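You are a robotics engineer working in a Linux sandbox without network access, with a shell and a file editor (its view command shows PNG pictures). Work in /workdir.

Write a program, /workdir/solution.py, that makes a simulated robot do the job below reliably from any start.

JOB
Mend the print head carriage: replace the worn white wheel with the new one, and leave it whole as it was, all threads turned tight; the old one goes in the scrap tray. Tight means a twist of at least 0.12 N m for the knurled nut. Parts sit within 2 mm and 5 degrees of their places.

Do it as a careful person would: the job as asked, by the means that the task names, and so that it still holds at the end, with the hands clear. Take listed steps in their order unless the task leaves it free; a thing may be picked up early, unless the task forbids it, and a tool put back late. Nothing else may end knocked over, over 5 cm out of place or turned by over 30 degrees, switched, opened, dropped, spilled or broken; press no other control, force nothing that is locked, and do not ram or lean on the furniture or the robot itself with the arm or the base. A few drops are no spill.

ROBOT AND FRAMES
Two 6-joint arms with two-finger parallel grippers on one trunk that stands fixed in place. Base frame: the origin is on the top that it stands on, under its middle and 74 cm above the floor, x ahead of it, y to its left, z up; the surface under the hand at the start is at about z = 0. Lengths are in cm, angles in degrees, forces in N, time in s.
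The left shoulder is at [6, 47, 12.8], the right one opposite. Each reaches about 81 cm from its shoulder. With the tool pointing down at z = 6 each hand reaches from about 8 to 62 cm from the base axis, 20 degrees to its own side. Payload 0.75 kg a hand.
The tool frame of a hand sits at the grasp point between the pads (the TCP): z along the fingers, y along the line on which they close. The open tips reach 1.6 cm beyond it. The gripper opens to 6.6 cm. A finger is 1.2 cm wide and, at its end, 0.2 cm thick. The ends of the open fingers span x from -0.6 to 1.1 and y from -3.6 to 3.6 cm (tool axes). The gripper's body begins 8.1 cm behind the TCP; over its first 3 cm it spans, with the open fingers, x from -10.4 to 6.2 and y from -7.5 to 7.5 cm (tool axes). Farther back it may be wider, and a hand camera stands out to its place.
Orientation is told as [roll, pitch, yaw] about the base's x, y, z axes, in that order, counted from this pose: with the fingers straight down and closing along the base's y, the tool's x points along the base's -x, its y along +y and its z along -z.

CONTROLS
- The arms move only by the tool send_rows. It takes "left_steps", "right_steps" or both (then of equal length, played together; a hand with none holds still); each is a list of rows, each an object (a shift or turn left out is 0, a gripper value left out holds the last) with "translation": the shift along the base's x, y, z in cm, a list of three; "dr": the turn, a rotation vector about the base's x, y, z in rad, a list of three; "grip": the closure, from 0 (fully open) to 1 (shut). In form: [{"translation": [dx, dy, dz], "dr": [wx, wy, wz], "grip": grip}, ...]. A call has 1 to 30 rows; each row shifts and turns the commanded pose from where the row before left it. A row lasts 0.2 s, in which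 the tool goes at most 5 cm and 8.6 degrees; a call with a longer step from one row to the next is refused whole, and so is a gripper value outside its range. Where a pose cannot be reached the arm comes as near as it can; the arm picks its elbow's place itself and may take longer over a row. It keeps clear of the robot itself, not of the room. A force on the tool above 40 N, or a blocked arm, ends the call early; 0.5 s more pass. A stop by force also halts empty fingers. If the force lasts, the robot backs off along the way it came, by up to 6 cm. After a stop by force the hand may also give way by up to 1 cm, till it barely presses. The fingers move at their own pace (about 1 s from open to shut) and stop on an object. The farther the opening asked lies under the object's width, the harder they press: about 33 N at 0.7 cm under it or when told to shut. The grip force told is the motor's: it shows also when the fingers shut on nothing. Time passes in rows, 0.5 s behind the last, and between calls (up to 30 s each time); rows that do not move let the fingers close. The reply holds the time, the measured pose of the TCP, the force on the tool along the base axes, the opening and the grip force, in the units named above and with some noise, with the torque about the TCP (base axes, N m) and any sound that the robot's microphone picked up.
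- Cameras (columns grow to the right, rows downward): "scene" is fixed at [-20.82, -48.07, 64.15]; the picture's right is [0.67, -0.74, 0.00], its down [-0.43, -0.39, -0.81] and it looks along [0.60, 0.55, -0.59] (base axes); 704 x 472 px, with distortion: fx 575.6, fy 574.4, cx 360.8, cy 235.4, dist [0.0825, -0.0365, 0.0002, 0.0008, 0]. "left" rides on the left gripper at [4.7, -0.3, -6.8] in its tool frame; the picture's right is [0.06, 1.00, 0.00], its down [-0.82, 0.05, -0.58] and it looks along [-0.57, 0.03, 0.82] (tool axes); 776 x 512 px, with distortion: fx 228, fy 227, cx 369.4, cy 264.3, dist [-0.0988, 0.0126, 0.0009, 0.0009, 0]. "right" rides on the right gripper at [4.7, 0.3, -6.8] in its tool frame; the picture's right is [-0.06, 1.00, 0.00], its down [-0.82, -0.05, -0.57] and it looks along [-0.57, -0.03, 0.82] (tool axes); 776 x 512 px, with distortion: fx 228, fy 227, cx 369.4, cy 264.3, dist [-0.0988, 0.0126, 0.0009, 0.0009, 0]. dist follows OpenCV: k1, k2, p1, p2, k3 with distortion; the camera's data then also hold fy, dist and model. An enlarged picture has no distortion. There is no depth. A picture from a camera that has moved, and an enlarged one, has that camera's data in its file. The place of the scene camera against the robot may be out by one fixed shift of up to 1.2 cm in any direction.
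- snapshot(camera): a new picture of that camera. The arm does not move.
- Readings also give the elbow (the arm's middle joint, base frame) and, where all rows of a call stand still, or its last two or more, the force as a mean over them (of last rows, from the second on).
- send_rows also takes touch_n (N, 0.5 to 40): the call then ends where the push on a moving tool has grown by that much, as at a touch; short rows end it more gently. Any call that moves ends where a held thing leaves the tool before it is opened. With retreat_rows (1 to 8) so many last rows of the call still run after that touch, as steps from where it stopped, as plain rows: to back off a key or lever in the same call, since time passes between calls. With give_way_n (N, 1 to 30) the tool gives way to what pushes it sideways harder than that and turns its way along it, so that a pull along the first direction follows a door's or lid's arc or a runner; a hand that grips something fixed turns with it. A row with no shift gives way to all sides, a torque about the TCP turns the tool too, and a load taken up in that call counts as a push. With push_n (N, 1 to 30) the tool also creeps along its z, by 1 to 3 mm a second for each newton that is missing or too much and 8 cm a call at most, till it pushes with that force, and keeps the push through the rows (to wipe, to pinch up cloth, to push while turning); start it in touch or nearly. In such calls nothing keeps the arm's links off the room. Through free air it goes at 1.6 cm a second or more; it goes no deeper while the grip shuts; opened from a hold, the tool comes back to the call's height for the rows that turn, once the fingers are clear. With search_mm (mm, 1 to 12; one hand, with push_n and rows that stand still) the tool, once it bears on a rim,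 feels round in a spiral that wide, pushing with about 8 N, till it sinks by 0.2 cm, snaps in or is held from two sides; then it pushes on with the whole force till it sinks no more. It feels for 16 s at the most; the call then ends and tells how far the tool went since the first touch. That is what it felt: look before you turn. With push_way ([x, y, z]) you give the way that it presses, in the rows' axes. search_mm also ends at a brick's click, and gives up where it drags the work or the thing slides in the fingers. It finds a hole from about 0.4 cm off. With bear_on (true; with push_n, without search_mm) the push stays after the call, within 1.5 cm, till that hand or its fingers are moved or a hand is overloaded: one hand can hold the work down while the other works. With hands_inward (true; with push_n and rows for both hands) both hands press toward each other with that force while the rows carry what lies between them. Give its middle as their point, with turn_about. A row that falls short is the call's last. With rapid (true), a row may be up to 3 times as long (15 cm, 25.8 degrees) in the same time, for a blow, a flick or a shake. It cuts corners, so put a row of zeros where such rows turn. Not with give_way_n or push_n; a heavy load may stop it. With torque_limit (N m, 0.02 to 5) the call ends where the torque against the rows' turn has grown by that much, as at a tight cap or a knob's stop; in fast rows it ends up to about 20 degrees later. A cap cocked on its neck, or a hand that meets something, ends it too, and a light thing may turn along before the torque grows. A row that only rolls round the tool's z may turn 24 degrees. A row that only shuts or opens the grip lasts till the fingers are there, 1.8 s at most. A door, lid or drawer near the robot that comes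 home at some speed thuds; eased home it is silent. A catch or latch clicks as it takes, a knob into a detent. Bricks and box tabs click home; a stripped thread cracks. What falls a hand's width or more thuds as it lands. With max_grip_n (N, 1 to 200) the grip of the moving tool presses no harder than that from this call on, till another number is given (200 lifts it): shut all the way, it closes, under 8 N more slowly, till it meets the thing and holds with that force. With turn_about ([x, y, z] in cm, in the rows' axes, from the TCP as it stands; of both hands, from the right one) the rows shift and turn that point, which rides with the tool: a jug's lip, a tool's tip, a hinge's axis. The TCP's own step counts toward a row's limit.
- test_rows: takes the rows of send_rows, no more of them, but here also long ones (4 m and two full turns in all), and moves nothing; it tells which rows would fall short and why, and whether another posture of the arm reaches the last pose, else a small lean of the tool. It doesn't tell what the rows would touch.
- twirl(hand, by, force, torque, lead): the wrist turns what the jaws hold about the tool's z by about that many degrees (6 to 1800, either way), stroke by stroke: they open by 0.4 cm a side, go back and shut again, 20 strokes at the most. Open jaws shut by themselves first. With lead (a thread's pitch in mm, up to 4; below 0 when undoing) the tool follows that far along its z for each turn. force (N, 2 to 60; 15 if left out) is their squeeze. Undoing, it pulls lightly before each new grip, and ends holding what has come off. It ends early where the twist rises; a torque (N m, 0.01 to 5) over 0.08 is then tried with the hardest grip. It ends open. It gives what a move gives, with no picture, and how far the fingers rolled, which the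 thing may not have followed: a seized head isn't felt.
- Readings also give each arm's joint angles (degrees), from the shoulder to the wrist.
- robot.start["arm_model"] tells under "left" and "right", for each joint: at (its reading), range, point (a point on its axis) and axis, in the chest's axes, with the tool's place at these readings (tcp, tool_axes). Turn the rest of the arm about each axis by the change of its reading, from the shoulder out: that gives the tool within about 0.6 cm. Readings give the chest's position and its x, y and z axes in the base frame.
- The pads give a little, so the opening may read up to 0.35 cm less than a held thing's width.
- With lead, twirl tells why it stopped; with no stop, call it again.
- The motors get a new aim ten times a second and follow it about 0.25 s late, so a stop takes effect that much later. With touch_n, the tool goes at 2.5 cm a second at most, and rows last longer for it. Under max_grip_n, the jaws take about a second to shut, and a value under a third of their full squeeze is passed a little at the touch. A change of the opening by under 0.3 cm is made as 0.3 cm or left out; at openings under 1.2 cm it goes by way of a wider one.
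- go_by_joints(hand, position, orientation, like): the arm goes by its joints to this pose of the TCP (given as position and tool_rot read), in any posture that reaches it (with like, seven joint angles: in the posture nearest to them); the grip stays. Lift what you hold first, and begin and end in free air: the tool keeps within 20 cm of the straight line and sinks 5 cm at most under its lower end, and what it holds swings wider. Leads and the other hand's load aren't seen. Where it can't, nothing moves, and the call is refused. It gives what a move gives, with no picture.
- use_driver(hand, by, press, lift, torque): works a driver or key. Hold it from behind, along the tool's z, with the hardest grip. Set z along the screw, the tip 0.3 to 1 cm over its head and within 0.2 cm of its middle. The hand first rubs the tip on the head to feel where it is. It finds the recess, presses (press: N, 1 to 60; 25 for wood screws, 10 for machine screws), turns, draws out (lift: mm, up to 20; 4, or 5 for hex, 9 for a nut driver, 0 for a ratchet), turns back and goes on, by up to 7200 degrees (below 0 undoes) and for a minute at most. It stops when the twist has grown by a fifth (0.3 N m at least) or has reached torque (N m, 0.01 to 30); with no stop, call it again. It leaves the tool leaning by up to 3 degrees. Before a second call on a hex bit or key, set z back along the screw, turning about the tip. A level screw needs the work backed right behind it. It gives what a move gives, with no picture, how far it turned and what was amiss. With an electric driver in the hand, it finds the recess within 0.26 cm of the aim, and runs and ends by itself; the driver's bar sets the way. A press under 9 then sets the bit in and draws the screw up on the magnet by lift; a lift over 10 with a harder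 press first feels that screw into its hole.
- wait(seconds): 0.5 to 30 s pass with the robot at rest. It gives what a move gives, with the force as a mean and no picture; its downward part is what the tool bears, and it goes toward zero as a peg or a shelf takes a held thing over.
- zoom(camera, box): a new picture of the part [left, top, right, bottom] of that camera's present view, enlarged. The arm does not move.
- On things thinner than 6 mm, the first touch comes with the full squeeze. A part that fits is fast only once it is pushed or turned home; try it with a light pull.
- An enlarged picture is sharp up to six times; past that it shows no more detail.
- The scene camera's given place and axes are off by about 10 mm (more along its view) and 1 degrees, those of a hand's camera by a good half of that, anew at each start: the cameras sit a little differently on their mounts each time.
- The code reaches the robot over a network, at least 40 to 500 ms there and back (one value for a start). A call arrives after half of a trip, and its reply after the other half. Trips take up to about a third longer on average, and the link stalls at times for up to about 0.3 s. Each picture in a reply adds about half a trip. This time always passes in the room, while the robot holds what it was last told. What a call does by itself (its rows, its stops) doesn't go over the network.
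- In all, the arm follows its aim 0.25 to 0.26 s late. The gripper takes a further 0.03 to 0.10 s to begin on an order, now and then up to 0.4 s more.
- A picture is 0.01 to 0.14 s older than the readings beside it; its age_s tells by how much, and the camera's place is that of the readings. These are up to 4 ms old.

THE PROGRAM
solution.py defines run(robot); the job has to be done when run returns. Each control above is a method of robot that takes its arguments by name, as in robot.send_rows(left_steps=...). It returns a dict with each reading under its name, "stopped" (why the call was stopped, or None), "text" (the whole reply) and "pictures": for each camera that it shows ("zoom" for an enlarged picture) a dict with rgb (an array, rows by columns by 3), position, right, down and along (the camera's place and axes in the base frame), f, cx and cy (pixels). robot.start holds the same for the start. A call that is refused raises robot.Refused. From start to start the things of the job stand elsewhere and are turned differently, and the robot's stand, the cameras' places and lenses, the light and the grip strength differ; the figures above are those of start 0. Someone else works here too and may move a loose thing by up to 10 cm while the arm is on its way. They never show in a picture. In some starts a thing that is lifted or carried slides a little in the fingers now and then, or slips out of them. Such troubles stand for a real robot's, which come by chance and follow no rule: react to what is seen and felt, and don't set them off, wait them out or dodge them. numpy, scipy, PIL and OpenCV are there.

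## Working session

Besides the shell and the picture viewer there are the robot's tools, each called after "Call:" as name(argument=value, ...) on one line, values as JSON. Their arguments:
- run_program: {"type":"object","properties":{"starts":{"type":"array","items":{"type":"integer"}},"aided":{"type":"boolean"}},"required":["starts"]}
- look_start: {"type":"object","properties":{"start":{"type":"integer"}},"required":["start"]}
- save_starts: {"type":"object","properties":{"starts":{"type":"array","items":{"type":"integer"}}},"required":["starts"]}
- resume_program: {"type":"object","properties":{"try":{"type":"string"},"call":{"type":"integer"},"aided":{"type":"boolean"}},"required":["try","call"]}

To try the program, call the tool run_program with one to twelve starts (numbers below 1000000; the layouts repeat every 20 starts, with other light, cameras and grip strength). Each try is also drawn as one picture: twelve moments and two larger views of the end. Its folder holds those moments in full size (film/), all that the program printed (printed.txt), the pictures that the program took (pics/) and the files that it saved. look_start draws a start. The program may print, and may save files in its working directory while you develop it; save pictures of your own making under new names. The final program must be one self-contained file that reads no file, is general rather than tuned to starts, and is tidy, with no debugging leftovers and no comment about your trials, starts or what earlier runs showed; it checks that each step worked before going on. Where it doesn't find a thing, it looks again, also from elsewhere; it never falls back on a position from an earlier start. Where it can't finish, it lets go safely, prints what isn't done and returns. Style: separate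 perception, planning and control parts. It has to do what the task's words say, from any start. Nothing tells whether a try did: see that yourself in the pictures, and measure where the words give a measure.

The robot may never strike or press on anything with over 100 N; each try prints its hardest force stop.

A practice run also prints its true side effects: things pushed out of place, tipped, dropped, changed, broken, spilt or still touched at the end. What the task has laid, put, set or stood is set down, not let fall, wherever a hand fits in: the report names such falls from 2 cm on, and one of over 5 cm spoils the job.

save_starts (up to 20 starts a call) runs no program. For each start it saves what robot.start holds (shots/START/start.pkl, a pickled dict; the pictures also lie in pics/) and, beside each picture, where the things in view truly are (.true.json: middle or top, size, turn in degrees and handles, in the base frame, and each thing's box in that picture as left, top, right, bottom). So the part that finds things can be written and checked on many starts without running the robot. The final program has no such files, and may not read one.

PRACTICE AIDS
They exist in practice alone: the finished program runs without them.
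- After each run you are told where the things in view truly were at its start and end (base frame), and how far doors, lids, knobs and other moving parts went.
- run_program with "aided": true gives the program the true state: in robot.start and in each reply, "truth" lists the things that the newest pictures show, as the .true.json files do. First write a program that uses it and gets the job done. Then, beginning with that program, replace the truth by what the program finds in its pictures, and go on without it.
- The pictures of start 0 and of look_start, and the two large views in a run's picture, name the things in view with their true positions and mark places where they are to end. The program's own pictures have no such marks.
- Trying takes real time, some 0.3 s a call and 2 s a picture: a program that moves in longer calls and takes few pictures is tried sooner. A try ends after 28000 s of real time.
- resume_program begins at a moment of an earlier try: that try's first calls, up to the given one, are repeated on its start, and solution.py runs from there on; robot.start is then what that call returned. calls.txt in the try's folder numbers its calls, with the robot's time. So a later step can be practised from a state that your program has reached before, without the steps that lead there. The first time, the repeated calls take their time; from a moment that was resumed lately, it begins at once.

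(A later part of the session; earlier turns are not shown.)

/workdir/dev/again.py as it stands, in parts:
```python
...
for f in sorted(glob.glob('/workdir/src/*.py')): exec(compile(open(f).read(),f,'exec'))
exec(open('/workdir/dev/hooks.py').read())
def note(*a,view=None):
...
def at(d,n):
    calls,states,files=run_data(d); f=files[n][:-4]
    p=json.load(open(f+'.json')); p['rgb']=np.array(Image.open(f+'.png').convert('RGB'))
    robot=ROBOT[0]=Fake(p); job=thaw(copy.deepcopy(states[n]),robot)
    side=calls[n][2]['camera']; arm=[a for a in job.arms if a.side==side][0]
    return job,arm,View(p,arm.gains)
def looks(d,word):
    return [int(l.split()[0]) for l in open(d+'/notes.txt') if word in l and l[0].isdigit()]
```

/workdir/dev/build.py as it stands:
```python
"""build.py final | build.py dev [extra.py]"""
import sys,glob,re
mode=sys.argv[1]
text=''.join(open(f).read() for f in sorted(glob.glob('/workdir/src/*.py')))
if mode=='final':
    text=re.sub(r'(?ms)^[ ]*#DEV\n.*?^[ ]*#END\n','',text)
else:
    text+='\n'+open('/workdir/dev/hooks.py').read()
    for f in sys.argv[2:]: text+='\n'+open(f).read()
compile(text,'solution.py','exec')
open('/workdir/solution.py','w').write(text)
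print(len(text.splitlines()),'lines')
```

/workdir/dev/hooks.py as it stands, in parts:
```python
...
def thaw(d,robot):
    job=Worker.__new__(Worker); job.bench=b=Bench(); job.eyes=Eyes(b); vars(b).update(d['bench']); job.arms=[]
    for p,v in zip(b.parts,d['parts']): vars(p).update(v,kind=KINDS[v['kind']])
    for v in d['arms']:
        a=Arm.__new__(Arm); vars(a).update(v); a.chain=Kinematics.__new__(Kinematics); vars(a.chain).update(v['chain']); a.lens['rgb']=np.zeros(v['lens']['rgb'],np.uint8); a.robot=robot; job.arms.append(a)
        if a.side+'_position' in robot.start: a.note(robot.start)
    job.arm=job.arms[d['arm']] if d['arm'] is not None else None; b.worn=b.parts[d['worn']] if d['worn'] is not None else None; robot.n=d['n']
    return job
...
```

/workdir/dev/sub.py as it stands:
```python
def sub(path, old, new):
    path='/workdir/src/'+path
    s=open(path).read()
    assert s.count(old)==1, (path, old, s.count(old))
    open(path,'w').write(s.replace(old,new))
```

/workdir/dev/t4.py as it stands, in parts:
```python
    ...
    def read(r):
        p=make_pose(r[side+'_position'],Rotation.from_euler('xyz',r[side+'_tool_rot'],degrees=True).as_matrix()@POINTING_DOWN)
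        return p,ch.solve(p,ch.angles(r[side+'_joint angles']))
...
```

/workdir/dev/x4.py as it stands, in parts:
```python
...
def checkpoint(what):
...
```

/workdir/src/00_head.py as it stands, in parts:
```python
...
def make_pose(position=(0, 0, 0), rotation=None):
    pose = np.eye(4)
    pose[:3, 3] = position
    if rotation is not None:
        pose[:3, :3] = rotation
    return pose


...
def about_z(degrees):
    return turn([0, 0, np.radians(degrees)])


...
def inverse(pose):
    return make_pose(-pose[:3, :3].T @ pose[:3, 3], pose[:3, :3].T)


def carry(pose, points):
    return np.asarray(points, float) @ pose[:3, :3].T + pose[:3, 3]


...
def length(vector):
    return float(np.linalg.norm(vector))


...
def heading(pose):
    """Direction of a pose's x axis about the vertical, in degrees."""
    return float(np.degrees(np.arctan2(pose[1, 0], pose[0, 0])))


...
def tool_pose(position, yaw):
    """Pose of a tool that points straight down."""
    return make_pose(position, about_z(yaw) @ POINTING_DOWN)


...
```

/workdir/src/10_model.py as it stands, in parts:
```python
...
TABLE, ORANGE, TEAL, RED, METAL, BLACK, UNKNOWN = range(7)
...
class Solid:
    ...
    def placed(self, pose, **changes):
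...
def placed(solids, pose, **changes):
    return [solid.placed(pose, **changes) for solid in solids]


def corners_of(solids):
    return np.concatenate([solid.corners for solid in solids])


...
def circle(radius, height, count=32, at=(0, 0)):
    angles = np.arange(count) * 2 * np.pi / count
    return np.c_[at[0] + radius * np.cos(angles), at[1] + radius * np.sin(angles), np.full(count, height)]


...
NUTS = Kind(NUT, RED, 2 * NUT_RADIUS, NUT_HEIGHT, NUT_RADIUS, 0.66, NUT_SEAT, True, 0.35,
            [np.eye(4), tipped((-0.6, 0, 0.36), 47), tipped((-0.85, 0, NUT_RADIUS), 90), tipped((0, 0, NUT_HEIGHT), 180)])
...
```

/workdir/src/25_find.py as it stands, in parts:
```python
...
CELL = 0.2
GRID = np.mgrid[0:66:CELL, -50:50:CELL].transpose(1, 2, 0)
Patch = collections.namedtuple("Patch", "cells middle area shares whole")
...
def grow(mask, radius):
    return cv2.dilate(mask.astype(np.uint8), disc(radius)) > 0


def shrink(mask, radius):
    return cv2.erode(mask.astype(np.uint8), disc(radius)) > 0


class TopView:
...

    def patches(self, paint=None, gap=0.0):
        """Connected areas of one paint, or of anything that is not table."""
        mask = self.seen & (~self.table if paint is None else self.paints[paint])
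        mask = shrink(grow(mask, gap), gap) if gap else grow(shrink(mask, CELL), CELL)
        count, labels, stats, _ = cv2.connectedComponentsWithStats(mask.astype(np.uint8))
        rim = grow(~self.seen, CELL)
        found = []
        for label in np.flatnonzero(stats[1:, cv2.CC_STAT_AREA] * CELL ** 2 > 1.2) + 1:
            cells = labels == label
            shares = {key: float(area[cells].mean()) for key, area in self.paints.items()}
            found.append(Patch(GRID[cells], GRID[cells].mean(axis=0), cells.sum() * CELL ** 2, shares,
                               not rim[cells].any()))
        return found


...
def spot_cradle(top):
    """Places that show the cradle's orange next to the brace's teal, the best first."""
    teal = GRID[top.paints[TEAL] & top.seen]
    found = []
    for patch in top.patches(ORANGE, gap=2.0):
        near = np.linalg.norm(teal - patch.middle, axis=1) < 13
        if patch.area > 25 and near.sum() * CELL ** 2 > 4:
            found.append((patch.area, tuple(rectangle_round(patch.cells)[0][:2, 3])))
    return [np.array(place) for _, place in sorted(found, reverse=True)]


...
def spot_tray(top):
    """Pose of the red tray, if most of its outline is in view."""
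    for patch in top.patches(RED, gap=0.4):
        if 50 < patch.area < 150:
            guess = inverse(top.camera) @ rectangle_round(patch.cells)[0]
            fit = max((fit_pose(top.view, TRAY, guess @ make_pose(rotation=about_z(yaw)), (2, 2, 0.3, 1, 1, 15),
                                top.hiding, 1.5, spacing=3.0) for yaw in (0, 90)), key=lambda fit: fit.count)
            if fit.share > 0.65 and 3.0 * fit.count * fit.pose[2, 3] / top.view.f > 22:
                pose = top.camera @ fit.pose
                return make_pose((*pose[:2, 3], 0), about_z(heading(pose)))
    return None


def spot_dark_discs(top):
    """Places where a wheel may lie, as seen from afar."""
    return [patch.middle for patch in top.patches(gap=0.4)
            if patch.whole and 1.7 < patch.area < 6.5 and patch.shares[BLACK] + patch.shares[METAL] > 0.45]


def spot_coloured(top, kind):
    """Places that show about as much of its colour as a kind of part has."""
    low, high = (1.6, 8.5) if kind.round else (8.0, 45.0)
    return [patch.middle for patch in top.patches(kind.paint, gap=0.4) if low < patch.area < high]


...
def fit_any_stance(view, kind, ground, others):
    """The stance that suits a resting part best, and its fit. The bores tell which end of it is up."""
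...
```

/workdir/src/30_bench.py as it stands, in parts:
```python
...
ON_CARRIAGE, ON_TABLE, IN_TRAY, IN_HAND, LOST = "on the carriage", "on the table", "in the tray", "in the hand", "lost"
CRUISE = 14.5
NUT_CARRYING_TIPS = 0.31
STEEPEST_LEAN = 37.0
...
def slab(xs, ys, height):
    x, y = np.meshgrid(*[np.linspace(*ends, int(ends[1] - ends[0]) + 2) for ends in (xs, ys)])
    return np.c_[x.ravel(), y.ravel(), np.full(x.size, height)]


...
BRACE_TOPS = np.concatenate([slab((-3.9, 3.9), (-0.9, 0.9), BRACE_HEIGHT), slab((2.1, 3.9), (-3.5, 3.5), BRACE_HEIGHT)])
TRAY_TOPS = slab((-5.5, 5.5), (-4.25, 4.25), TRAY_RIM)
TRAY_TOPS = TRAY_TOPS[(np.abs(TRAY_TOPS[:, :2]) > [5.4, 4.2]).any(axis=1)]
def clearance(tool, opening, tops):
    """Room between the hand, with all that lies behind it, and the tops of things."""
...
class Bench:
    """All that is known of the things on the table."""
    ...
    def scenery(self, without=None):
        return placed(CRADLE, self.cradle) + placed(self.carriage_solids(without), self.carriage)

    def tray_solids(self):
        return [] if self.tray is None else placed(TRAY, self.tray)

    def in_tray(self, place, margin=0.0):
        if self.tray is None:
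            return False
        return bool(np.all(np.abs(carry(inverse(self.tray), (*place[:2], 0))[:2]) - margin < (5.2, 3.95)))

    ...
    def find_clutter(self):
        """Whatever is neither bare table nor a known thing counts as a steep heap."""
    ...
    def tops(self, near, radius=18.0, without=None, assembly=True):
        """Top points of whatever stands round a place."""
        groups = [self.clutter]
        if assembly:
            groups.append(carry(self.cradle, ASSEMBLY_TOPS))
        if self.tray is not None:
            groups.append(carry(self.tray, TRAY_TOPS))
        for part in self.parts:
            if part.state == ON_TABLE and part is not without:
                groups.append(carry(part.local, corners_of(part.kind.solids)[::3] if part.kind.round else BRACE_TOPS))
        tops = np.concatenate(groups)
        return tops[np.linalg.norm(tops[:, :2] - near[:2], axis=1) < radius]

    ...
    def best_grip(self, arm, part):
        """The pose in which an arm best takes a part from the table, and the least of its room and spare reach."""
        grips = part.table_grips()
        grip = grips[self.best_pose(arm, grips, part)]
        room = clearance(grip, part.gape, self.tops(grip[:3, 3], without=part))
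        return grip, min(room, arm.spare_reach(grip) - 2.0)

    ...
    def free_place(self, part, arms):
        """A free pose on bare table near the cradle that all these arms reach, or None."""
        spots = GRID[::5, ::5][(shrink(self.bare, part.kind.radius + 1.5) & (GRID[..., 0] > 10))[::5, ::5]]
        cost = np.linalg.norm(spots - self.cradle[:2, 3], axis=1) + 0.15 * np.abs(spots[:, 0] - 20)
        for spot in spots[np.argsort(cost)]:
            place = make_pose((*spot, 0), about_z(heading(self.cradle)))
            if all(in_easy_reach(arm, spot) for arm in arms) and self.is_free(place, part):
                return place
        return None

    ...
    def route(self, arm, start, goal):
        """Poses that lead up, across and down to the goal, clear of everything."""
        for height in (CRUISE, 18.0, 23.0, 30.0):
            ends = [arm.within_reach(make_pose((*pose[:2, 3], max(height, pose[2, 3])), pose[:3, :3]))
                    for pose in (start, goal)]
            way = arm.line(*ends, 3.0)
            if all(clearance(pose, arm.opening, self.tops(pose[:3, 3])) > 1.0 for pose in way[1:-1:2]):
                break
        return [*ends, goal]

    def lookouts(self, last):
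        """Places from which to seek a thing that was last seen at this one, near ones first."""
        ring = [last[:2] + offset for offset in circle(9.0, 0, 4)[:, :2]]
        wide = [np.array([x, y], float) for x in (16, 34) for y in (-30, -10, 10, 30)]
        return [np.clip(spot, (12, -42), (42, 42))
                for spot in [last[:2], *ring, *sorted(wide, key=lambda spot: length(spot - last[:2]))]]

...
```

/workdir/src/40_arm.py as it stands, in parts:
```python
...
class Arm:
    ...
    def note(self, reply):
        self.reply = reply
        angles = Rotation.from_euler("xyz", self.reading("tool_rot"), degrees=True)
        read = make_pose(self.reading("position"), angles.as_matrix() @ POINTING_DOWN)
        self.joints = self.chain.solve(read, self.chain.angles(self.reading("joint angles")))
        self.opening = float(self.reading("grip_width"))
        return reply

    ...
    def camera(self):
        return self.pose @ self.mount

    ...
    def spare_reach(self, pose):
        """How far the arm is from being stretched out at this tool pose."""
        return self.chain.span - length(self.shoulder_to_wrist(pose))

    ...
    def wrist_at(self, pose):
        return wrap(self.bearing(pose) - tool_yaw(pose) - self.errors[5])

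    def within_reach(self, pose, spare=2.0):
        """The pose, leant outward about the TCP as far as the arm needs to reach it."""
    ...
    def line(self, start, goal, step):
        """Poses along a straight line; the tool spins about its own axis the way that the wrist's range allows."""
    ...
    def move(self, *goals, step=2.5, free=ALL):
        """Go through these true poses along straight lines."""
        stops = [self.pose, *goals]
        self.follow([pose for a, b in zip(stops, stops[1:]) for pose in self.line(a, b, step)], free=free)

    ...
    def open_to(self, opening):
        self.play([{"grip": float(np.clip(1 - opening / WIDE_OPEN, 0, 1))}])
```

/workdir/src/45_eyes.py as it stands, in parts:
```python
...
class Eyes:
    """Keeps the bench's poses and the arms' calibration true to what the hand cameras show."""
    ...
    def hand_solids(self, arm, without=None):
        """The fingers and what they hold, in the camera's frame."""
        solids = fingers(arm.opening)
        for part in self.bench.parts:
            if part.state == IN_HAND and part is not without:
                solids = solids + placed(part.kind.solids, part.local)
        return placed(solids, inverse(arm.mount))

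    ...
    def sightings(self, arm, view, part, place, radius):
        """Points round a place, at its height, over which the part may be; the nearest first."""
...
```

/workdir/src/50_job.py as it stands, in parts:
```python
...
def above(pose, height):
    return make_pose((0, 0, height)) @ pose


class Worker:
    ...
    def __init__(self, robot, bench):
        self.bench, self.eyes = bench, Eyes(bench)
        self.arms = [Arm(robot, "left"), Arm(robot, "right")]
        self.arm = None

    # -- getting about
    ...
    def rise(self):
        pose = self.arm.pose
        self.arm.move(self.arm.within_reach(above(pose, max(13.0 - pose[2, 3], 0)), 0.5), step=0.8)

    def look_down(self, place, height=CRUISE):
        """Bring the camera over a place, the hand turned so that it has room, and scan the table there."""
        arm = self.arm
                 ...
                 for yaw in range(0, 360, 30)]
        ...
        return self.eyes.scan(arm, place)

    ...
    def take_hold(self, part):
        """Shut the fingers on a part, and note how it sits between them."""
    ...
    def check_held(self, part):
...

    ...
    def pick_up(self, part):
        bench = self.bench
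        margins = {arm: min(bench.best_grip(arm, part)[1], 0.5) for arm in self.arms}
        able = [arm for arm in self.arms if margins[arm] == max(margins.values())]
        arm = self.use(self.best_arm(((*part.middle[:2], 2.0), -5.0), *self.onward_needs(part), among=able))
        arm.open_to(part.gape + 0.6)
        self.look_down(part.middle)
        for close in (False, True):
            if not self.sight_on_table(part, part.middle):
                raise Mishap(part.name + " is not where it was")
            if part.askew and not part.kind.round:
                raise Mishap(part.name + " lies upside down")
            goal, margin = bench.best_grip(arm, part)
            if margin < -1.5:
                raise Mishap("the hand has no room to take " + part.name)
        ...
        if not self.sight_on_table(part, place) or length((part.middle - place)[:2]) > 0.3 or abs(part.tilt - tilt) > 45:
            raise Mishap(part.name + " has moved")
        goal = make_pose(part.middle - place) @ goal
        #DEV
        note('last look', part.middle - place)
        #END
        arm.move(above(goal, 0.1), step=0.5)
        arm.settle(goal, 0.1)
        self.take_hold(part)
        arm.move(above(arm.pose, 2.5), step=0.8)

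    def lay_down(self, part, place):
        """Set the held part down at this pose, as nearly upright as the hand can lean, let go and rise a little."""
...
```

```bash
cd /workdir && cat > /tmp/e4.py <<'EOF'
exec(open('/workdir/dev/sub.py').read())
sub('30_bench.py', '''TRAY_TOPS = slab(''', '''MAST_TOPS = np.concatenate([circle(4.5, z, 16, (x, 0)) for x, z in ((-1.5, 14), (-4, 20), (-6.5, 27), (-9, 45))])
TRAY_TOPS = slab(''')
sub('30_bench.py', '''CRUISE = 14.5
''', '''CRUISE, BEFORE_MAST = 14.5, 12.0
''')
sub('30_bench.py', 'groups = [self.clutter]', 'groups = [self.clutter, MAST_TOPS]')
sub('30_bench.py', '''        """A free pose on bare table near the cradle that all these arms reach, or None."""
        spots = GRID[::5, ::5][(shrink(self.bare, part.kind.radius + 1.5) & (GRID[..., 0] > 10))[::5, ::5]]
        cost = np.linalg.norm(spots - self.cradle[:2, 3], axis=1) + 0.15 * np.abs(spots[:, 0] - 20)
''', '''        """A free pose on bare table near the cradle, away from the mast, that all these arms reach; or None."""
        spots = GRID[::5, ::5][(shrink(self.bare, part.kind.radius + 1.5) & (GRID[..., 0] > BEFORE_MAST))[::5, ::5]]
        cost = (np.linalg.norm(spots - self.cradle[:2, 3], axis=1) + 0.15 * np.abs(spots[:, 0] - 20)
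                + np.maximum(19 - np.linalg.norm(spots, axis=1), 0))
''')
sub('30_bench.py', '''        """Poses that lead up, across and down to the goal, clear of everything."""
        for height in (CRUISE, 18.0, 23.0, 30.0):
            ends = [arm.within_reach(make_pose((*pose[:2, 3], max(height, pose[2, 3])), pose[:3, :3]))
                    for pose in (start, goal)]
            way = arm.line(*ends, 3.0)
            if all(clearance(pose, arm.opening, self.tops(pose[:3, 3])) > 1.0 for pose in way[1:-1:2]):
                break
        return [*ends, goal]
''', '''        """Poses that lead up, across in front of the mast and down to the goal, clear of everything."""
        def lifted(pose, front, height):
            return arm.within_reach(make_pose(np.maximum(pose[:3, 3], (front, -np.inf, height)), pose[:3, :3]))

        for height in (CRUISE, 18.0, 23.0, 30.0):
            across = [lifted(pose, BEFORE_MAST, height) for pose in (start, goal)]
            if all(clearance(pose, arm.opening, self.tops(pose[:3, 3])) > 1.0 for pose in arm.line(*across, 3.0)[1:-1:2]):
                break
        out, back = ([lifted(pose, -np.inf, height)] * bool(pose[0, 3] < BEFORE_MAST) for pose in (start, goal))
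        return [*out, *across, *back, goal]
''')
sub('30_bench.py', 'np.clip(spot, (12, -42), (42, 42))', 'np.clip(spot, (BEFORE_MAST, -42), (42, 42))')
sub('50_job.py', '''        self.arm = None
''', '''        self.arm, self.failed_picks = None, collections.Counter()
''')
sub('50_job.py', '''        margins = {arm: min(bench.best_grip(arm, part)[1], 0.5) for arm in self.arms}
''', '''        margins = {arm: min(bench.best_grip(arm, part)[1], 0.5) - self.failed_picks[arm] // 2 for arm in self.arms}
''')
sub('50_job.py', '''        arm.open_to(part.gape + 0.6)
''', '''        self.failed_picks[arm] += 1
        arm.open_to(part.gape + 0.6)
''')
sub('50_job.py', '''        self.take_hold(part)
        arm.move(above(arm.pose, 2.5), step=0.8)
''', '''        self.take_hold(part)
        self.failed_picks.clear()
        arm.move(above(arm.pose, 2.5), step=0.8)
''')
sub('25_find.py', 'GRID = np.mgrid[0:66:CELL', 'GRID = np.mgrid[0:66:CELL')
s=open('/workdir/dev/hooks.py').read().replace("job.eyes=Eyes(b); ","job.eyes=Eyes(b); job.failed_picks=collections.Counter(); ")
open('/workdir/dev/hooks.py','w').write(s)
EOF
python3 /tmp/e4.py; ls runs/026_start128/state07*; python3 dev/res.py runs/026_start128 748 -
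```

```text
runs/026_start128/state0722.txt
runs/026_start128/state0730.txt
runs/026_start128/state0748.txt
runs/026_start128/state0752.txt
runs/026_start128/state0755.txt
runs/026_start128/state0758.txt
runs/026_start128/state0761.txt
2064 lines
```

Call:
resume_program(try="026_start128", call=748, aided=true)

```text
start 128: the program ran to its end; ended at 1324 s after 140 calls; force stops 0; side effects: none; picture: runs/028_start128/film.png
truly, at the start (base frame, cm): wheel middle [38.2, 8.5, 0.5], turned 159.0 degrees; wheel middle [27.0, 2.6, 6.0], turned -90.0 degrees; wheel middle [27.0, -2.6, 6.0], turned -90.0 degrees; wheel brace middle [24.0, 0.0, 7.4], turned -90.0 degrees; knurled nut middle [21.0, 0.0, 9.1], turned -90.0 degrees; knurled nut middle [27.0, 2.6, 9.1], turned -90.0 degrees; knurled nut middle [27.0, -2.6, 9.1], turned -90.0 degrees; worn white wheel middle [21.0, 0.0, 6.0], turned -90.0 degrees; scrap top [25.0, 17.0, 0.4], turned -90.0 degrees; scrap tray middle [25.0, 17.0, 1.1], turned -90.0 degrees; carriage leaflet middle [51.4, -6.1, 13.3], turned -90.0 degrees; spare print head middle [24.0, 0.0, 5.3], turned -90.0 degrees; motor pinion middle [29.0, -37.0, 0.7], turned -90.0 degrees; belt pulley middle [36.5, -37.5, 0.7], turned -90.0 degrees; double gear middle [21.0, -36.0, 1.2], turned -90.0 degrees; output gear middle [30.0, -45.0, 2.0], turned -90.0 degrees
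truly, at the end (base frame, cm): wheel middle [21.0, 0.0, 6.0], turned -168.0 degrees; wheel middle [27.0, 2.6, 6.0], turned -89.0 degrees; wheel middle [27.0, -2.6, 6.0], turned -89.0 degrees; wheel brace middle [24.0, 0.0, 7.4], turned -91.0 degrees; knurled nut middle [21.0, 0.0, 9.1], turned -92.0 degrees; knurled nut middle [27.0, 2.6, 9.1], turned -4.0 degrees; knurled nut middle [27.0, -2.6, 9.1], turned -92.0 degrees; worn white wheel middle [25.1, 17.4, 0.9], turned -61.0 degrees; scrap top [24.8, 17.4, 0.4], turned -90.0 degrees; double gear middle [21.0, -36.0, 1.2], turned -90.0 degrees; double gear middle [21.0, -45.0, 1.2], turned -90.0 degrees; motor shaft middle [22.5, -56.4, 6.9], turned to -0.0 degrees (shut 0.0, open 360.0); motor pinion middle [29.0, -37.0, 0.7], turned -90.0 degrees; output gear middle [30.0, -45.0, 2.0], turned -90.0 degrees; scrap tray middle [24.8, 17.4, 1.1], turned -90.0 degrees; belt pulley middle [36.5, -37.5, 0.7], turned -90.0 degrees
truly, parts that move: motor shaft turns from 0 (shut) to 360 (open) degrees: -0 at the start, -0 to -0 on the way, -0 at the end
The wheel is replaced and the nuts are tight.
```

```bash
cd /workdir && cat > dev/x6.py <<'EOF'
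# stress test: parts are laid at random tight spots, and sought from a stale belief 5-10 cm off
import random
_mend=mend
def gap_at(bench,part,place):
    tops=bench.tops(place[:3,3],without=part)
    own=carry(place,corners_of(part.kind.solids) if part.kind.round else BRACE_TOPS)
    return np.linalg.norm(tops[:,None,:2]-own[None,::3,:2],axis=-1).min(initial=20.)
def drive(robot,bench,w,part,goal_state):
    for i in range(8):
        if part.state==goal_state: return i
        if part.state==IN_TRAY: part.state=ON_TABLE
        verb,act={LOST:('find',w.find),ON_TABLE:('pick up',w.pick_up),IN_HAND:('set aside',w.set_aside)}[part.state]
        checkpoint(verb+' '+part.name)
        if not attempt(robot,verb+' '+part.name,act,part): attempt(robot,'clear',w.recover)
    return 99 if part.state!=goal_state else 8
def mend(robot,bench,w):
    global STOP
    R=random.Random(int(robot.start['right_position'][0]*100)+int(robot.start['left_position'][1]*1e4))
    STOP='take off the worn'
    try: _mend(robot,bench,w)
    except Enough: pass
    STOP=None; origin=bench.spare.local.copy(); res=[]
    for k in range(CYCLES):
        part=[bench.spare,R.choice(bench.nuts),bench.brace,R.choice(bench.nuts)][k%4]
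        was=(origin if part is bench.spare else part.local).copy()
        if drive(robot,bench,w,part,IN_HAND)==99: res.append('STUCK '+part.name); break
        arm=w.arm; cands=[]
        for _ in range(120):
            a,r=R.uniform(0,6.28),R.uniform(5,10)
            place=make_pose((was[0,3]+r*np.cos(a),was[1,3]+r*np.sin(a),0),about_z(heading(was)+R.uniform(-40,40)))
            if place[0,3]<2 or length(place[:2,3])<9 or bench.in_tray(place[:3,3],1) or arm.spare_reach(tool_pose((*place[:2,3],3),0))<-3: continue
            g=gap_at(bench,part,place)
            if g<1.0: continue
            tops=bench.tops(place[:3,3],without=part)
            ps=[arm.within_reach(place@make_pose(rotation=about_z(y))@inverse(part.local),1.5) for y in list(part.yaws)[::2]]
            if max(clearance(p,part.gape,tops) if abs(arm.wrist_at(p))<160 else -9 for p in ps)>0.4: cands.append((g,place))
        if not cands: drive(robot,bench,w,part,ON_TABLE); continue
        g,place=min(R.sample(cands,min(len(cands),8)),key=lambda c:c[0])
        note('=== MOVE',part.name,was[:2,3],'->',place[:2,3],'gap',g)
        def put():
            w.look_down(place[:3,3]); w.check_held(part); w.lay_down(part,place); w.rise()
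        if not attempt(robot,'PUT',put):
            attempt(robot,'clear',w.recover); drive(robot,bench,w,part,ON_TABLE); continue
        part.state,part.local=ON_TABLE,was; bench.find_clutter(); t=robot.t
        n=drive(robot,bench,w,part,IN_HAND); res.append('%s%s g%.1f:%d/%.0fs'%(part.name[-5:],place[:2,3].round(),g,n,robot.t-t)); note('=== RESULT',res[-1])
        if n==99 or drive(robot,bench,w,part,ON_TABLE)==99: break
    print(' | '.join(res))
CYCLES=12
_attempt=attempt
def attempt(robot,what,action,*parts):
    import io,contextlib
    with contextlib.redirect_stdout(io.StringIO()): return _attempt(robot,what,action,*parts)
Bench.not_done=lambda self:['-']
EOF
python3 dev/build.py dev dev/x6.py
```

```text
2116 lines
```

Call:
run_program(starts=[121,122,126,127,123,125], aided=true)

```text
start 121: the program ran to its end; ended at 1559 s after 1040 calls; force stops 0; side effects: none; picture: runs/029_start121/film.png
truly, at the start (base frame, cm): wheel middle [12.6, -15.8, 0.5], turned 82.0 degrees; wheel middle [27.0, 2.6, 6.0], turned -90.0 degrees; wheel middle [27.0, -2.6, 6.0], turned -90.0 degrees; wheel brace middle [24.0, 0.0, 7.4], turned -90.0 degrees; knurled nut middle [21.0, 0.0, 9.1], turned -90.0 degrees; knurled nut middle [27.0, 2.6, 9.1], turned -90.0 degrees; knurled nut middle [27.0, -2.6, 9.1], turned -90.0 degrees; worn white wheel middle [21.0, 0.0, 6.0], turned -90.0 degrees; scrap top [31.0, 11.8, 0.4], turned 10.0 degrees; scrap tray middle [31.0, 11.8, 1.1], turned 10.0 degrees; spare print head middle [24.0, 0.0, 5.3], turned -90.0 degrees; carriage leaflet middle [53.0, -9.3, 13.3], turned -89.0 degrees; motor pinion middle [29.0, -37.0, 0.7], turned -90.0 degrees; belt pulley middle [36.5, -37.5, 0.7],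 turned -90.0 degrees; double gear middle [21.0, -36.0, 1.2], turned -90.0 degrees; output gear middle [30.0, -45.0, 2.0], turned -90.0 degrees
truly, at the end (base frame, cm): wheel middle [16.5, -13.0, 0.5], turned 111.0 degrees; wheel middle [27.0, 2.6, 6.0], turned -90.0 degrees; wheel middle [27.0, -2.6, 6.0], turned -90.0 degrees; wheel brace middle [19.6, 21.8, 0.9], turned -91.0 degrees; knurled nut middle [22.5, -15.0, 0.7], turned 5.0 degrees; knurled nut middle [18.9, 13.9, 0.7], turned -135.0 degrees; knurled nut middle [30.4, -12.5, 0.7], turned 121.0 degrees; worn white wheel middle [21.1, 0.0, 6.0], turned -90.0 degrees; scrap top [31.0, 11.8, 0.4], turned 10.0 degrees; double gear middle [21.0, -36.0, 1.2], turned -90.0 degrees; motor pinion middle [29.0, -37.0, 0.7], turned -90.0 degrees; double gear middle [21.0, -45.0, 1.2], turned -90.0 degrees; motor shaft middle [22.5, -56.4, 6.9], turned to -0.0 degrees (shut 0.0, open 360.0); output gear middle [30.0, -45.0, 2.0], turned -90.0 degrees; belt pulley middle [36.5, -37.5, 0.7], turned -90.0 degrees; ball bearing middle [38.0, -45.5, 0.5], turned -90.0 degrees
truly, parts that move: motor shaft turns from 0 (shut) to 360 (open) degrees: -0 at the start, -0 to -0 on the way, -0 at the end
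wheel[  2. -14.] g1.5:3/36s | nut 2[ 24. -13.] g1.0:3/26s | brace[13. 19.] g2.4:1/19s | nut 3[18. 19.] g1.4:3/30s | wheel[14. -8.] g2.1:3/31s | nut 2[ 21. -17.] g1.3:3/27s | brace[16. 19.] g2.0:1/17s | nut 1[ 16. -17.] g1.9:3/29s | wheel[ 18. -21.] g4.7:3/27s | nut 1[ 12. -16.] g2.1:3/37s | brace[16. 19.] g1.3:3/35s | nut 3[14. 20.] g1.7:3/26s
Not done: -

start 122: the program ran to its end; ended at 1375 s after 1016 calls; force stops 0; side effects: none; picture: runs/029_start122/film.png
truly, at the start (base frame, cm): wheel middle [14.8, -10.3, 0.5], turned 76.0 degrees; wheel middle [32.0, -2.4, 6.0], turned -90.0 degrees; wheel middle [32.0, -7.6, 6.0], turned -90.0 degrees; wheel brace middle [29.0, -5.0, 7.4], turned -90.0 degrees; knurled nut middle [26.0, -5.0, 9.1], turned -90.0 degrees; knurled nut middle [32.0, -2.4, 9.1], turned -90.0 degrees; knurled nut middle [32.0, -7.6, 9.1], turned -90.0 degrees; worn white wheel middle [26.0, -5.0, 6.0], turned -90.0 degrees; scrap top [30.0, 12.0, 0.4], turned -90.0 degrees; spare print head middle [29.0, -5.0, 5.3], turned -90.0 degrees; carriage leaflet middle [55.2, -11.6, 13.3], turned -106.0 degrees; scrap tray middle [30.0, 12.0, 1.1], turned -90.0 degrees; motor pinion middle [34.0, -42.0, 0.7], turned -90.0 degrees; double gear middle [26.0, -41.0, 1.2], turned -90.0 degrees; belt pulley middle [41.5, -42.5, 0.7], turned -90.0 degrees; output gear middle [35.0, -50.0, 2.0], turned -90.0 degrees
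truly, at the end (base frame, cm): wheel middle [15.5, -10.1, 0.5], turned -1.0 degrees; wheel middle [32.0, -2.4, 6.0], turned -90.0 degrees; wheel middle [32.0, -7.5, 6.0], turned -90.0 degrees; wheel brace middle [25.4, -23.3, 0.9], turned -91.0 degrees; knurled nut middle [33.6, -19.4, 0.7], turned 132.0 degrees; knurled nut middle [18.6, 5.6, 0.7], turned -152.0 degrees; knurled nut middle [19.3, -16.3, 0.7], turned 15.0 degrees; worn white wheel middle [26.0, -5.0, 6.0], turned -90.0 degrees; scrap top [30.0, 12.0, 0.4], turned -90.0 degrees; double gear middle [26.0, -41.0, 1.2], turned -90.0 degrees; double gear middle [26.0, -50.0, 1.2], turned -90.0 degrees; motor pinion middle [34.0, -42.0, 0.7], turned -90.0 degrees; output gear middle [35.0, -50.0, 2.0], turned -90.0 degrees; scrap tray middle [30.0, 12.0, 1.1], turned -90.0 degrees; belt pulley middle [41.5, -42.5, 0.7], turned -90.0 degrees; gearbox frame middle [27.5, -67.0, 6.1], turned -90.0 degrees
truly, parts that move: motor shaft turns from 0 (shut) to 360 (open) degrees: -0 at the start, -0 to -0 on the way, -0 at the end
wheel[ 17. -15.] g1.0:3/22s | nut 1[ 27. -26.] g3.1:3/22s | brace[ 10. -25.] g3.0:1/16s | nut 3[17. -2.] g5.2:3/33s | wheel[ 19. -19.] g1.4:3/22s | nut 3[23. 12.] g2.3:3/35s | brace[ 26. -19.] g2.7:3/25s | nut 1[ 23. -19.] g2.3:3/23s | wheel[ 17. -18.] g1.8:3/27s | nut 1[ 32. -26.] g2.1:3/22s | brace[ 28. -18.] g3.2:1/18s | nut 3[24.  9.] g1.6:3/27s
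Not done: -

start 126: the program ran to its end; ended at 1273 s after 961 calls; force stops 0; side effects: none; picture: runs/029_start126/film.png
truly, at the start (base frame, cm): wheel middle [15.2, 14.8, 0.5], turned -152.0 degrees; wheel middle [27.0, 7.6, 6.0], turned -90.0 degrees; wheel middle [27.0, 2.4, 6.0], turned -90.0 degrees; wheel brace middle [24.0, 5.0, 7.4], turned -90.0 degrees; knurled nut middle [21.0, 5.0, 9.1], turned -90.0 degrees; knurled nut middle [27.0, 7.6, 9.1], turned -90.0 degrees; knurled nut middle [27.0, 2.4, 9.1], turned -90.0 degrees; worn white wheel middle [21.0, 5.0, 6.0], turned -90.0 degrees; scrap top [25.0, 22.0, 0.4], turned -90.0 degrees; spare print head middle [24.0, 5.0, 5.3], turned -90.0 degrees; carriage leaflet middle [47.2, 1.1, 13.3], turned -102.0 degrees; scrap tray middle [25.0, 22.0, 1.1], turned -90.0 degrees; motor pinion middle [29.0, -32.0, 0.7], turned -90.0 degrees; double gear middle [21.0, -31.0, 1.2], turned -90.0 degrees; belt pulley middle [36.5, -32.5, 0.7], turned -90.0 degrees; output gear middle [30.0, -40.0, 2.0], turned -90.0 degrees
truly, at the end (base frame, cm): wheel middle [13.3, 21.9, 0.5], turned -105.0 degrees; wheel middle [27.0, 7.5, 6.0], turned -90.0 degrees; wheel middle [27.0, 2.4, 6.0], turned -90.0 degrees; wheel brace middle [24.4, 35.8, 0.9], turned -90.0 degrees; knurled nut middle [15.3, 16.6, 0.7], turned 106.0 degrees; knurled nut middle [31.0, 17.4, 0.7], turned -4.0 degrees; knurled nut middle [14.4, -7.2, 0.7], turned 43.0 degrees; worn white wheel middle [21.1, 5.0, 6.0], turned -90.0 degrees; scrap top [25.0, 22.0, 0.4], turned -90.0 degrees; motor shaft middle [22.5, -51.4, 6.9], turned to -0.0 degrees (shut 0.0, open 360.0); double gear middle [21.0,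 -31.0, 1.2], turned -90.0 degrees; double gear middle [21.0, -40.0, 1.2], turned -90.0 degrees; motor pinion middle [29.0, -32.0, 0.7], turned -90.0 degrees; output gear middle [30.0, -40.0, 2.0], turned -90.0 degrees; scrap tray middle [25.0, 22.0, 1.1], turned -90.0 degrees; gearbox frame middle [22.5, -57.0, 6.1], turned -90.0 degrees
truly, parts that move: motor shaft turns from 0 (shut) to 360 (open) degrees: -0 at the start, -0 to -0 on the way, -0 at the end
wheel[ 6. 14.] g2.4:3/24s | nut 1[10. 12.] g2.3:3/26s | brace[41. 26.] g1.6:1/15s | nut 3[41. 25.] g1.4:3/23s | wheel[12. 21.] g1.2:3/21s | nut 2[  6. -13.] g2.9:3/36s | brace[29. 33.] g4.1:1/16s | nut 1[11. 24.] g1.0:3/22s | wheel[11. 18.] g2.3:3/36s | nut 3[31. 17.] g1.2:99/116s
Not done: -

start 127: the program ran to its end; ended at 1180 s after 761 calls; force stops 0; side effects: none; picture: runs/029_start127/film.png
truly, at the start (base frame, cm): wheel middle [41.2, 7.4, 0.5], turned 79.0 degrees; wheel middle [32.0, 2.6, 6.0], turned -90.0 degrees; wheel middle [32.0, -2.6, 6.0], turned -90.0 degrees; wheel brace middle [29.0, 0.0, 7.4], turned -90.0 degrees; knurled nut middle [26.0, 0.0, 9.1], turned -90.0 degrees; knurled nut middle [32.0, 2.6, 9.1], turned -90.0 degrees; knurled nut middle [32.0, -2.6, 9.1], turned -90.0 degrees; worn white wheel middle [26.0, 0.0, 6.0], turned -90.0 degrees; scrap top [30.0, 17.0, 0.4], turned -90.0 degrees; spare print head middle [29.0, 0.0, 5.3], turned -90.0 degrees; scrap tray middle [30.0, 17.0, 1.1], turned -90.0 degrees; carriage leaflet middle [58.8, 10.6, 13.3], turned -98.0 degrees; motor pinion middle [34.0, -37.0, 0.7], turned -90.0 degrees; double gear middle [26.0, -36.0, 1.2], turned -90.0 degrees; belt pulley middle [41.5, -37.5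, 0.7], turned -90.0 degrees; output gear middle [35.0, -45.0, 2.0], turned -90.0 degrees
truly, at the end (base frame, cm): wheel middle [15.2, 6.2, 0.5], turned -159.0 degrees; wheel middle [32.0, 2.5, 6.0], turned -89.0 degrees; wheel middle [32.0, -2.6, 6.0], turned -90.0 degrees; wheel brace middle [21.7, 15.5, 1.3], turned -125.0 degrees; knurled nut middle [19.1, 11.4, 0.7], turned 79.0 degrees; knurled nut middle [40.0, 11.7, 0.7], turned -37.0 degrees; knurled nut middle [20.2, -11.8, 0.7], turned 15.0 degrees; worn white wheel middle [26.0, -0.1, 6.0], turned -90.0 degrees; scrap top [30.5, 16.6, 0.4], turned -89.0 degrees; double gear middle [26.0, -36.0, 1.2], turned -90.0 degrees; double gear middle [26.0, -45.0, 1.2], turned -90.0 degrees; motor shaft middle [27.5, -56.4, 6.9], turned to -0.0 degrees (shut 0.0, open 360.0); motor pinion middle [34.0, -37.0, 0.7], turned -90.0 degrees; output gear middle [35.0, -45.0, 2.0], turned -90.0 degrees; scrap tray middle [30.5, 16.6, 1.1], turned -89.0 degrees; belt pulley middle [41.5, -37.5, 0.7], turned -90.0 degrees
truly, parts that move: motor shaft turns from 0 (shut) to 360 (open) degrees: -0 at the start, -0 to -0 on the way, -0 at the end
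wheel[38. 15.] g2.9:3/28s | nut 3[25. 23.] g1.1:4/46s | brace[22. 17.] g2.2:4/46s | nut 3[37. 17.] g1.6:1/18s | wheel[42. 14.] g1.5:3/27s | nut 2[16. -6.] g5.5:3/29s | brace[22. 15.] g1.1:99/61s
Not done: -

start 123: the program ran to its end; ended at 1409 s after 1039 calls; force stops 0; side effects: none; picture: runs/029_start123/film.png
truly, at the start (base frame, cm): wheel middle [45.9, 5.0, 0.5], turned -32.0 degrees; wheel middle [32.0, 2.6, 6.0], turned -90.0 degrees; wheel middle [32.0, -2.6, 6.0], turned -90.0 degrees; wheel brace middle [29.0, 0.0, 7.4], turned -90.0 degrees; knurled nut middle [26.0, 0.0, 9.1], turned -90.0 degrees; knurled nut middle [32.0, 2.6, 9.1], turned -90.0 degrees; knurled nut middle [32.0, -2.6, 9.1], turned -90.0 degrees; worn white wheel middle [26.0, 0.0, 6.0], turned -90.0 degrees; scrap top [36.7, 11.3, 0.4], turned 177.0 degrees; scrap tray middle [36.7, 11.3, 1.1], turned 177.0 degrees; spare print head middle [29.0, 0.0, 5.3], turned -90.0 degrees; carriage leaflet middle [60.8, -13.3, 13.3], turned -85.0 degrees; motor pinion middle [34.0, -37.0, 0.7], turned -90.0 degrees; double gear middle [26.0, -36.0, 1.2], turned -90.0 degrees; belt pulley middle [41.5, -37.5, 0.7], turned -90.0 degrees; output gear middle [35.0, -45.0, 2.0], turned -90.0 degrees
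truly, at the end (base frame, cm): wheel middle [15.6, 6.1, 0.5], turned -62.0 degrees; wheel middle [32.0, 2.6, 6.0], turned -90.0 degrees; wheel middle [32.0, -2.6, 6.0], turned -90.0 degrees; wheel brace middle [17.0, 15.5, 0.9], turned -90.0 degrees; knurled nut middle [30.5, -13.9, 0.7], turned 47.0 degrees; knurled nut middle [25.7, 18.1, 0.7], turned -74.0 degrees; knurled nut middle [22.5, -13.6, 0.7], turned 21.0 degrees; worn white wheel middle [26.0, 0.0, 6.0], turned -90.0 degrees; scrap top [36.7, 11.3, 0.4], turned 177.0 degrees; double gear middle [26.0, -36.0, 1.2], turned -90.0 degrees; double gear middle [26.0, -45.0, 1.2], turned -90.0 degrees; motor pinion middle [34.0, -37.0, 0.7], turned -90.0 degrees; motor shaft middle [27.5, -56.4, 6.9], turned to -0.0 degrees (shut 0.0, open 360.0); output gear middle [35.0, -45.0, 2.0], turned -90.0 degrees; belt pulley middle [41.5, -37.5, 0.7], turned -90.0 degrees; gearbox frame middle [27.5, -62.0, 6.1], turned -90.0 degrees
truly, parts that move: motor shaft turns from 0 (shut) to 360 (open) degrees: -0 at the start, -0 to -0 on the way, -0 at the end
wheel[46. 12.] g2.2:3/25s | nut 3[25. 21.] g2.6:1/17s | brace[26. 25.] g2.2:3/24s | nut 3[23. 23.] g1.3:1/21s | wheel[53.  8.] g2.3:3/29s | nut 1[25. 15.] g1.1:5/51s | brace[23. 23.] g1.1:3/25s | nut 3[22. 25.] g4.8:3/26s | wheel[53.  6.] g1.1:3/26s | nut 1[ 35. -13.] g5.4:3/22s | brace[14. 11.] g1.2:3/25s | nut 2[ 28. -18.] g1.7:3/23s
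Not done: -

start 125: the program ran to its end; ended at 1491 s after 1041 calls; force stops 0; side effects: none; picture: runs/029_start125/film.png
truly, at the start (base frame, cm): wheel middle [32.5, -9.0, 0.5], turned -155.0 degrees; wheel middle [27.0, 2.6, 6.0], turned -90.0 degrees; wheel middle [27.0, -2.6, 6.0], turned -90.0 degrees; wheel brace middle [24.0, 0.0, 7.4], turned -90.0 degrees; knurled nut middle [21.0, 0.0, 9.1], turned -90.0 degrees; knurled nut middle [27.0, 2.6, 9.1], turned -90.0 degrees; knurled nut middle [27.0, -2.6, 9.1], turned -90.0 degrees; worn white wheel middle [21.0, 0.0, 6.0], turned -90.0 degrees; scrap top [25.4, 12.3, 0.4], turned 172.0 degrees; spare print head middle [24.0, 0.0, 5.3], turned -90.0 degrees; scrap tray middle [25.4, 12.3, 1.1], turned 172.0 degrees; carriage leaflet middle [52.0, 4.7, 13.3], turned -81.0 degrees; motor pinion middle [29.0, -37.0, 0.7], turned -90.0 degrees; belt pulley middle [36.5, -37.5, 0.7], turned -90.0 degrees; double gear middle [21.0, -36.0, 1.2], turned -90.0 degrees; output gear middle [30.0, -45.0, 2.0], turned -90.0 degrees
truly, at the end (base frame, cm): wheel middle [14.9, -11.2, 0.5], turned 141.0 degrees; wheel middle [27.0, 2.6, 6.0], turned -90.0 degrees; wheel middle [27.0, -2.6, 6.0], turned -90.0 degrees; wheel brace middle [13.2, 21.0, 0.9], turned -90.0 degrees; knurled nut middle [27.8, -14.2, 0.7], turned -30.0 degrees; knurled nut middle [13.1, 11.0, 0.7], turned -76.0 degrees; knurled nut middle [21.9, -14.2, 0.7], turned 93.0 degrees; worn white wheel middle [21.0, 0.0, 6.0], turned -90.0 degrees; scrap top [25.4, 12.3, 0.4], turned 172.0 degrees; double gear middle [21.0, -36.0, 1.2], turned -90.0 degrees; double gear middle [21.0, -45.0, 1.2], turned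 -90.0 degrees; motor pinion middle [29.0, -37.0, 0.7], turned -90.0 degrees; motor shaft middle [22.5, -56.4, 6.9], turned to -0.0 degrees (shut 0.0, open 360.0); output gear middle [30.0, -45.0, 2.0], turned -90.0 degrees; belt pulley middle [36.5, -37.5, 0.7], turned -90.0 degrees; gearbox frame middle [22.5, -62.0, 6.1], turned -90.0 degrees
truly, parts that move: motor shaft turns from 0 (shut) to 360 (open) degrees: -0 at the start, -0 to -0 on the way, -0 at the end
wheel[23. -8.] g1.3:5/56s | nut 3[ 9. 17.] g2.0:3/25s | brace[15. 15.] g1.8:3/28s | nut 3[25. 27.] g2.0:3/26s | wheel[38. -2.] g4.2:3/41s | nut 3[11. 16.] g3.0:1/21s | brace[ 9. 16.] g2.2:1/17s | nut 1[ 17. -15.] g1.9:3/32s | wheel[ 29. -16.] g1.1:3/23s | nut 2[ 12. -10.] g1.1:3/34s | brace[14. 15.] g1.4:1/24s | nut 1[ 22. -18.] g2.2:3/26s
Not done: -
```

```bash
cd /workdir && awk '/MOVE/{buf=""} {buf=buf"\n"$0} END{print buf}' runs/029_start126/notes.txt | grep -v "scan\|truth" | head -24 | cut -c1-170;  awk '/MOVE/{buf=""} {buf=buf"\n"$0} END{print buf}' runs/029_start127/notes.txt | head -22 | cut -c1-170; for s in 127 123 125; do grep -E "TROUBLE|RESULT" runs/029_start$s/notes.txt | grep -v "not where" | grep -B2 -E "RESULT.*:[45]/" | cut -c1-130; done
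```

```text
847 1141s === MOVE nut 3 [34.   22.12] -> [30.66 17.32] gap 1.21
850 1144s held nut 3 0.51 108 [-0.3  0.   0.3 -0.2  1.2  0. ] [0.2  0.   2.04] 0.75
850 1144s lay nut 3 left [30.49 17.32  2.  ] -176.96 0.75 room 0.39 spare 21.03
853 1149s down [ 0.3  0.7  0.4 -0.1 -0.2 -0. ] <d nut [31.0, 17.4, 0.7] y-4.0 t1>
857 1155s === pick up nut 3
861 1157s examine failed nut 3 []
861 1157s TROUBLE pick up nut 3 nut 3 is not where it was
862 1158s === find nut 3
887 1194s examine nut 3 0.21 18 [ 36.07 -10.59  -0.01] up -1.00
887 1194s examine failed nut 3 [array([ 36.17, -10.42,   0.  ])]
890 1197s examine nut 3 0.12 14 [ 36.4  -10.78   0.02] up -1.00
890 1197s examine failed nut 3 [array([ 36.48, -10.68,   0.  ])]
891 1197s examine failed nut 3 []
892 1197s examine failed nut 3 []
897 1205s examine nut 3 0.10 10 [ 28.07 -32.06   0.05] up 1.00
897 1205s examine failed nut 3 [array([ 28.2, -32.1,   0. ])]
900 1207s examine nut 3 0.14 15 [ 28.33 -31.76  -0.04] up -1.00
900 1207s examine failed nut 3 [array([ 28.39, -31.91,   0.  ])]
903 1210s examine nut 3 0.35 26 [ 28.64 -32.26  -0.05] up 0.00
903 1210s examine failed nut 3 [array([ 28.66, -32.14,   0.  ])]
906 1213s examine nut 3 0.13 15 [ 28.34 -31.77  -0.04] up -1.00
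906 1213s examine failed nut 3 [array([ 28.4, -31.9,   0. ])]
906 1213s TROUBLE find nut 3 nut 3 is nowhere to be seen

701 1088s === MOVE the brace [18.03 19.8 ] -> [21.61 15.44] gap 1.14
703 1091s scan [21.61 15.44] tray None
704 1091s held the brace 0.68 265 [-0.2  0.1  1.3 -0.1 -0.2 -0.5] [-0.35  0.01  2.4 ] 0.19
704 1091s lay the brace left [21.89 15.22  2.4 ] 140.88 0.19 room 1.25 spare 23.65
710 1103s down [ 0.7 -5.4  6.  -1.6 -0.6  0.1] <brace [21.7, 15.5, 1.3] y-126.0 t13>
714 1109s === pick up the brace
717 1112s scan [18.03 19.8 ] tray None
718 1112s examine failed the brace []
718 1112s TROUBLE pick up the brace the brace is not where it was
719 1114s === find the brace
722 1117s scan [18.03 19.8 ] tray None
723 1117s examine the brace 0.40 107 [22.77 13.87 -0.34] up 1.00
723 1117s examine failed the brace [array([22.66, 14.08,  0.  ])]
725 1121s scan [22.46 14.07] tray [31.8  15.25]
726 1121s examine the brace 0.51 125 [22.53 14.28  0.18] up 1.00
726 1121s === pick up the brace
729 1126s scan [21.47 15.04] tray [30.74 15.99]
730 1126s examine the brace 0.60 160 [22.65 14.17  0.19] up 1.00
732 1130s examine the brace 0.42 105 [22.57 14.07 -0.02] up 1.00
732 1130s examine failed the brace [array([22.51, 14.34,  0.  ])]
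732 1130s TROUBLE pick up the brace the brace is not where it was
383 607s === RESULT wheel[38. 15.] g2.9:3/28s
433 685s TROUBLE pick up nut 3 nut 3 has moved
446 705s === RESULT nut 3[25. 23.] g1.1:4/46s
499 780s TROUBLE pick up the brace the brace has moved
512 802s === RESULT brace[22. 17.] g2.2:4/46s
539 747s === RESULT nut 3[23. 23.] g1.3:1/21s
602 831s === RESULT wheel[53.  8.] g2.3:3/29s
681 941s === RESULT nut 1[25. 15.] g1.1:5/51s
416 604s === RESULT wheel[23. -8.] g1.3:5/56s
```

```bash
cd /workdir && cat > /tmp/e5.py <<'EOF'
exec(open('/workdir/dev/sub.py').read())
sub('25_find.py', '''    def patches(self, paint=None, gap=0.0):
        """Connected areas of one paint, or of anything that is not table."""
        mask = self.seen & (~self.table if paint is None else self.paints[paint])
        mask = shrink(grow(mask, gap), gap) if gap else grow(shrink(mask, CELL), CELL)
''', '''    def patches(self, mask, gap=0.4):
        """Connected areas of a mask, with gaps up to twice this wide closed."""
        mask = shrink(grow(mask & self.seen, gap), gap)
''')
sub('25_find.py', 'top.patches(ORANGE, gap=2.0)', 'top.patches(top.paints[ORANGE], 2.0)')
sub('25_find.py', 'top.patches(RED, gap=0.4)', 'top.patches(top.paints[RED])')
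sub('25_find.py', 'top.patches(gap=0.4)', 'top.patches(~top.table)')
sub('25_find.py', '''    """Places that show about as much of its colour as a kind of part has."""
    low, high = (1.6, 8.5) if kind.round else (8.0, 45.0)
    return [patch.middle for patch in top.patches(kind.paint, gap=0.4) if low < patch.area < high]
''', '''    """Places that show about as much of its colour as a kind of part has, apart from areas as wide as the tray."""
    low, high = (1.6, 8.5) if kind.round else (8.0, 45.0)
    mask = top.paints[kind.paint]
    if kind.round:
        mask = mask & ~grow(shrink(grow(mask, 1.4), 3.6), 2.4)
    return [patch.middle for patch in top.patches(mask) if low < patch.area < high]
''')
EOF
python3 /tmp/e5.py; cat > /tmp/t.py <<'EOF'
exec(open('/workdir/dev/again.py').read())
d='runs/029_start126'
for n in [861]+[n for n in looks(d,' scan ') if 862<n<900]:
    job,arm,view=at(d,n); part=job.bench.nuts[2]
    sp=job.eyes.sightings(arm,view,part,np.array([31,17.4,0.]),13); print(n,np.round(sp,1).tolist())
    if sp and length(sp[0][:2]-[31,17.4])<2.5:
        tc=inverse(arm.camera); others=job.eyes.hand_solids(arm)+placed(job.bench.scenery()+job.bench.tray_solids(),tc)
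        s,f=fit_any_stance(view,NUTS,tc@make_pose(sp[0]),others); print('   ',s[2,2],f.share,f.count,(arm.camera@f.pose)[:3,3])
QUIET[0]=True
import re
worst=[]
for d in sorted(glob.glob('runs/026*'))[:6]:
    for l in open(d+'/notes.txt'):
        m=re.match(r'(\d+) \S+ examine (nut \d) ([\d.]+) (\d+) \[(.*)\]',l)
        if m and float(m[3])>.5:
            job,arm,view=at(d,int(m[1])); p=np.r_[np.array(m[5].split(),float)[:2],0]; part=[q for q in job.bench.parts if q.name==m[2]][0]
            sp=job.eyes.sightings(arm,view,part,p,3.5); worst.append((round(length(sp[0]-p),2) if sp else 9,len(sp)))
print(sorted(worst)[-5:],max(w[1] for w in worst),len(worst))
EOF
python3 /tmp/t.py
```

```text
861 [[31.1, 17.5, 0.0]]
    1.0 0.8909090909090909 49 [30.72 17.36  0.06]
865 [[30.7, 17.3, 0.0]]
    1.0 0.6896551724137931 20 [30.69 17.28 -0.05]
867 []
869 [[30.7, 17.4, 0.0]]
    1.0 1.0 32 [30.69 17.32 -0.  ]
871 [[30.7, 17.3, 0.0]]
    1.0 0.6590909090909091 29 [30.74 17.29 -0.11]
873 [[30.6, 17.4, 0.0]]
    1.0 1.0 28 [30.6  17.47 -0.08]
875 [[30.7, 17.3, 0.0]]
    1.0 0.9375 30 [30.73 17.3  -0.01]
877 [[30.7, 17.4, 0.0]]
    1.0 0.9642857142857143 27 [30.67 17.4  -0.04]
879 []
881 []
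886 [[46.2, 9.3, 0.0]]
889 []
894 []
896 []
899 []
[(0.16, 1), (0.17, 1), (0.17, 1), (0.17, 1), (0.17, 1)] 1 74
```

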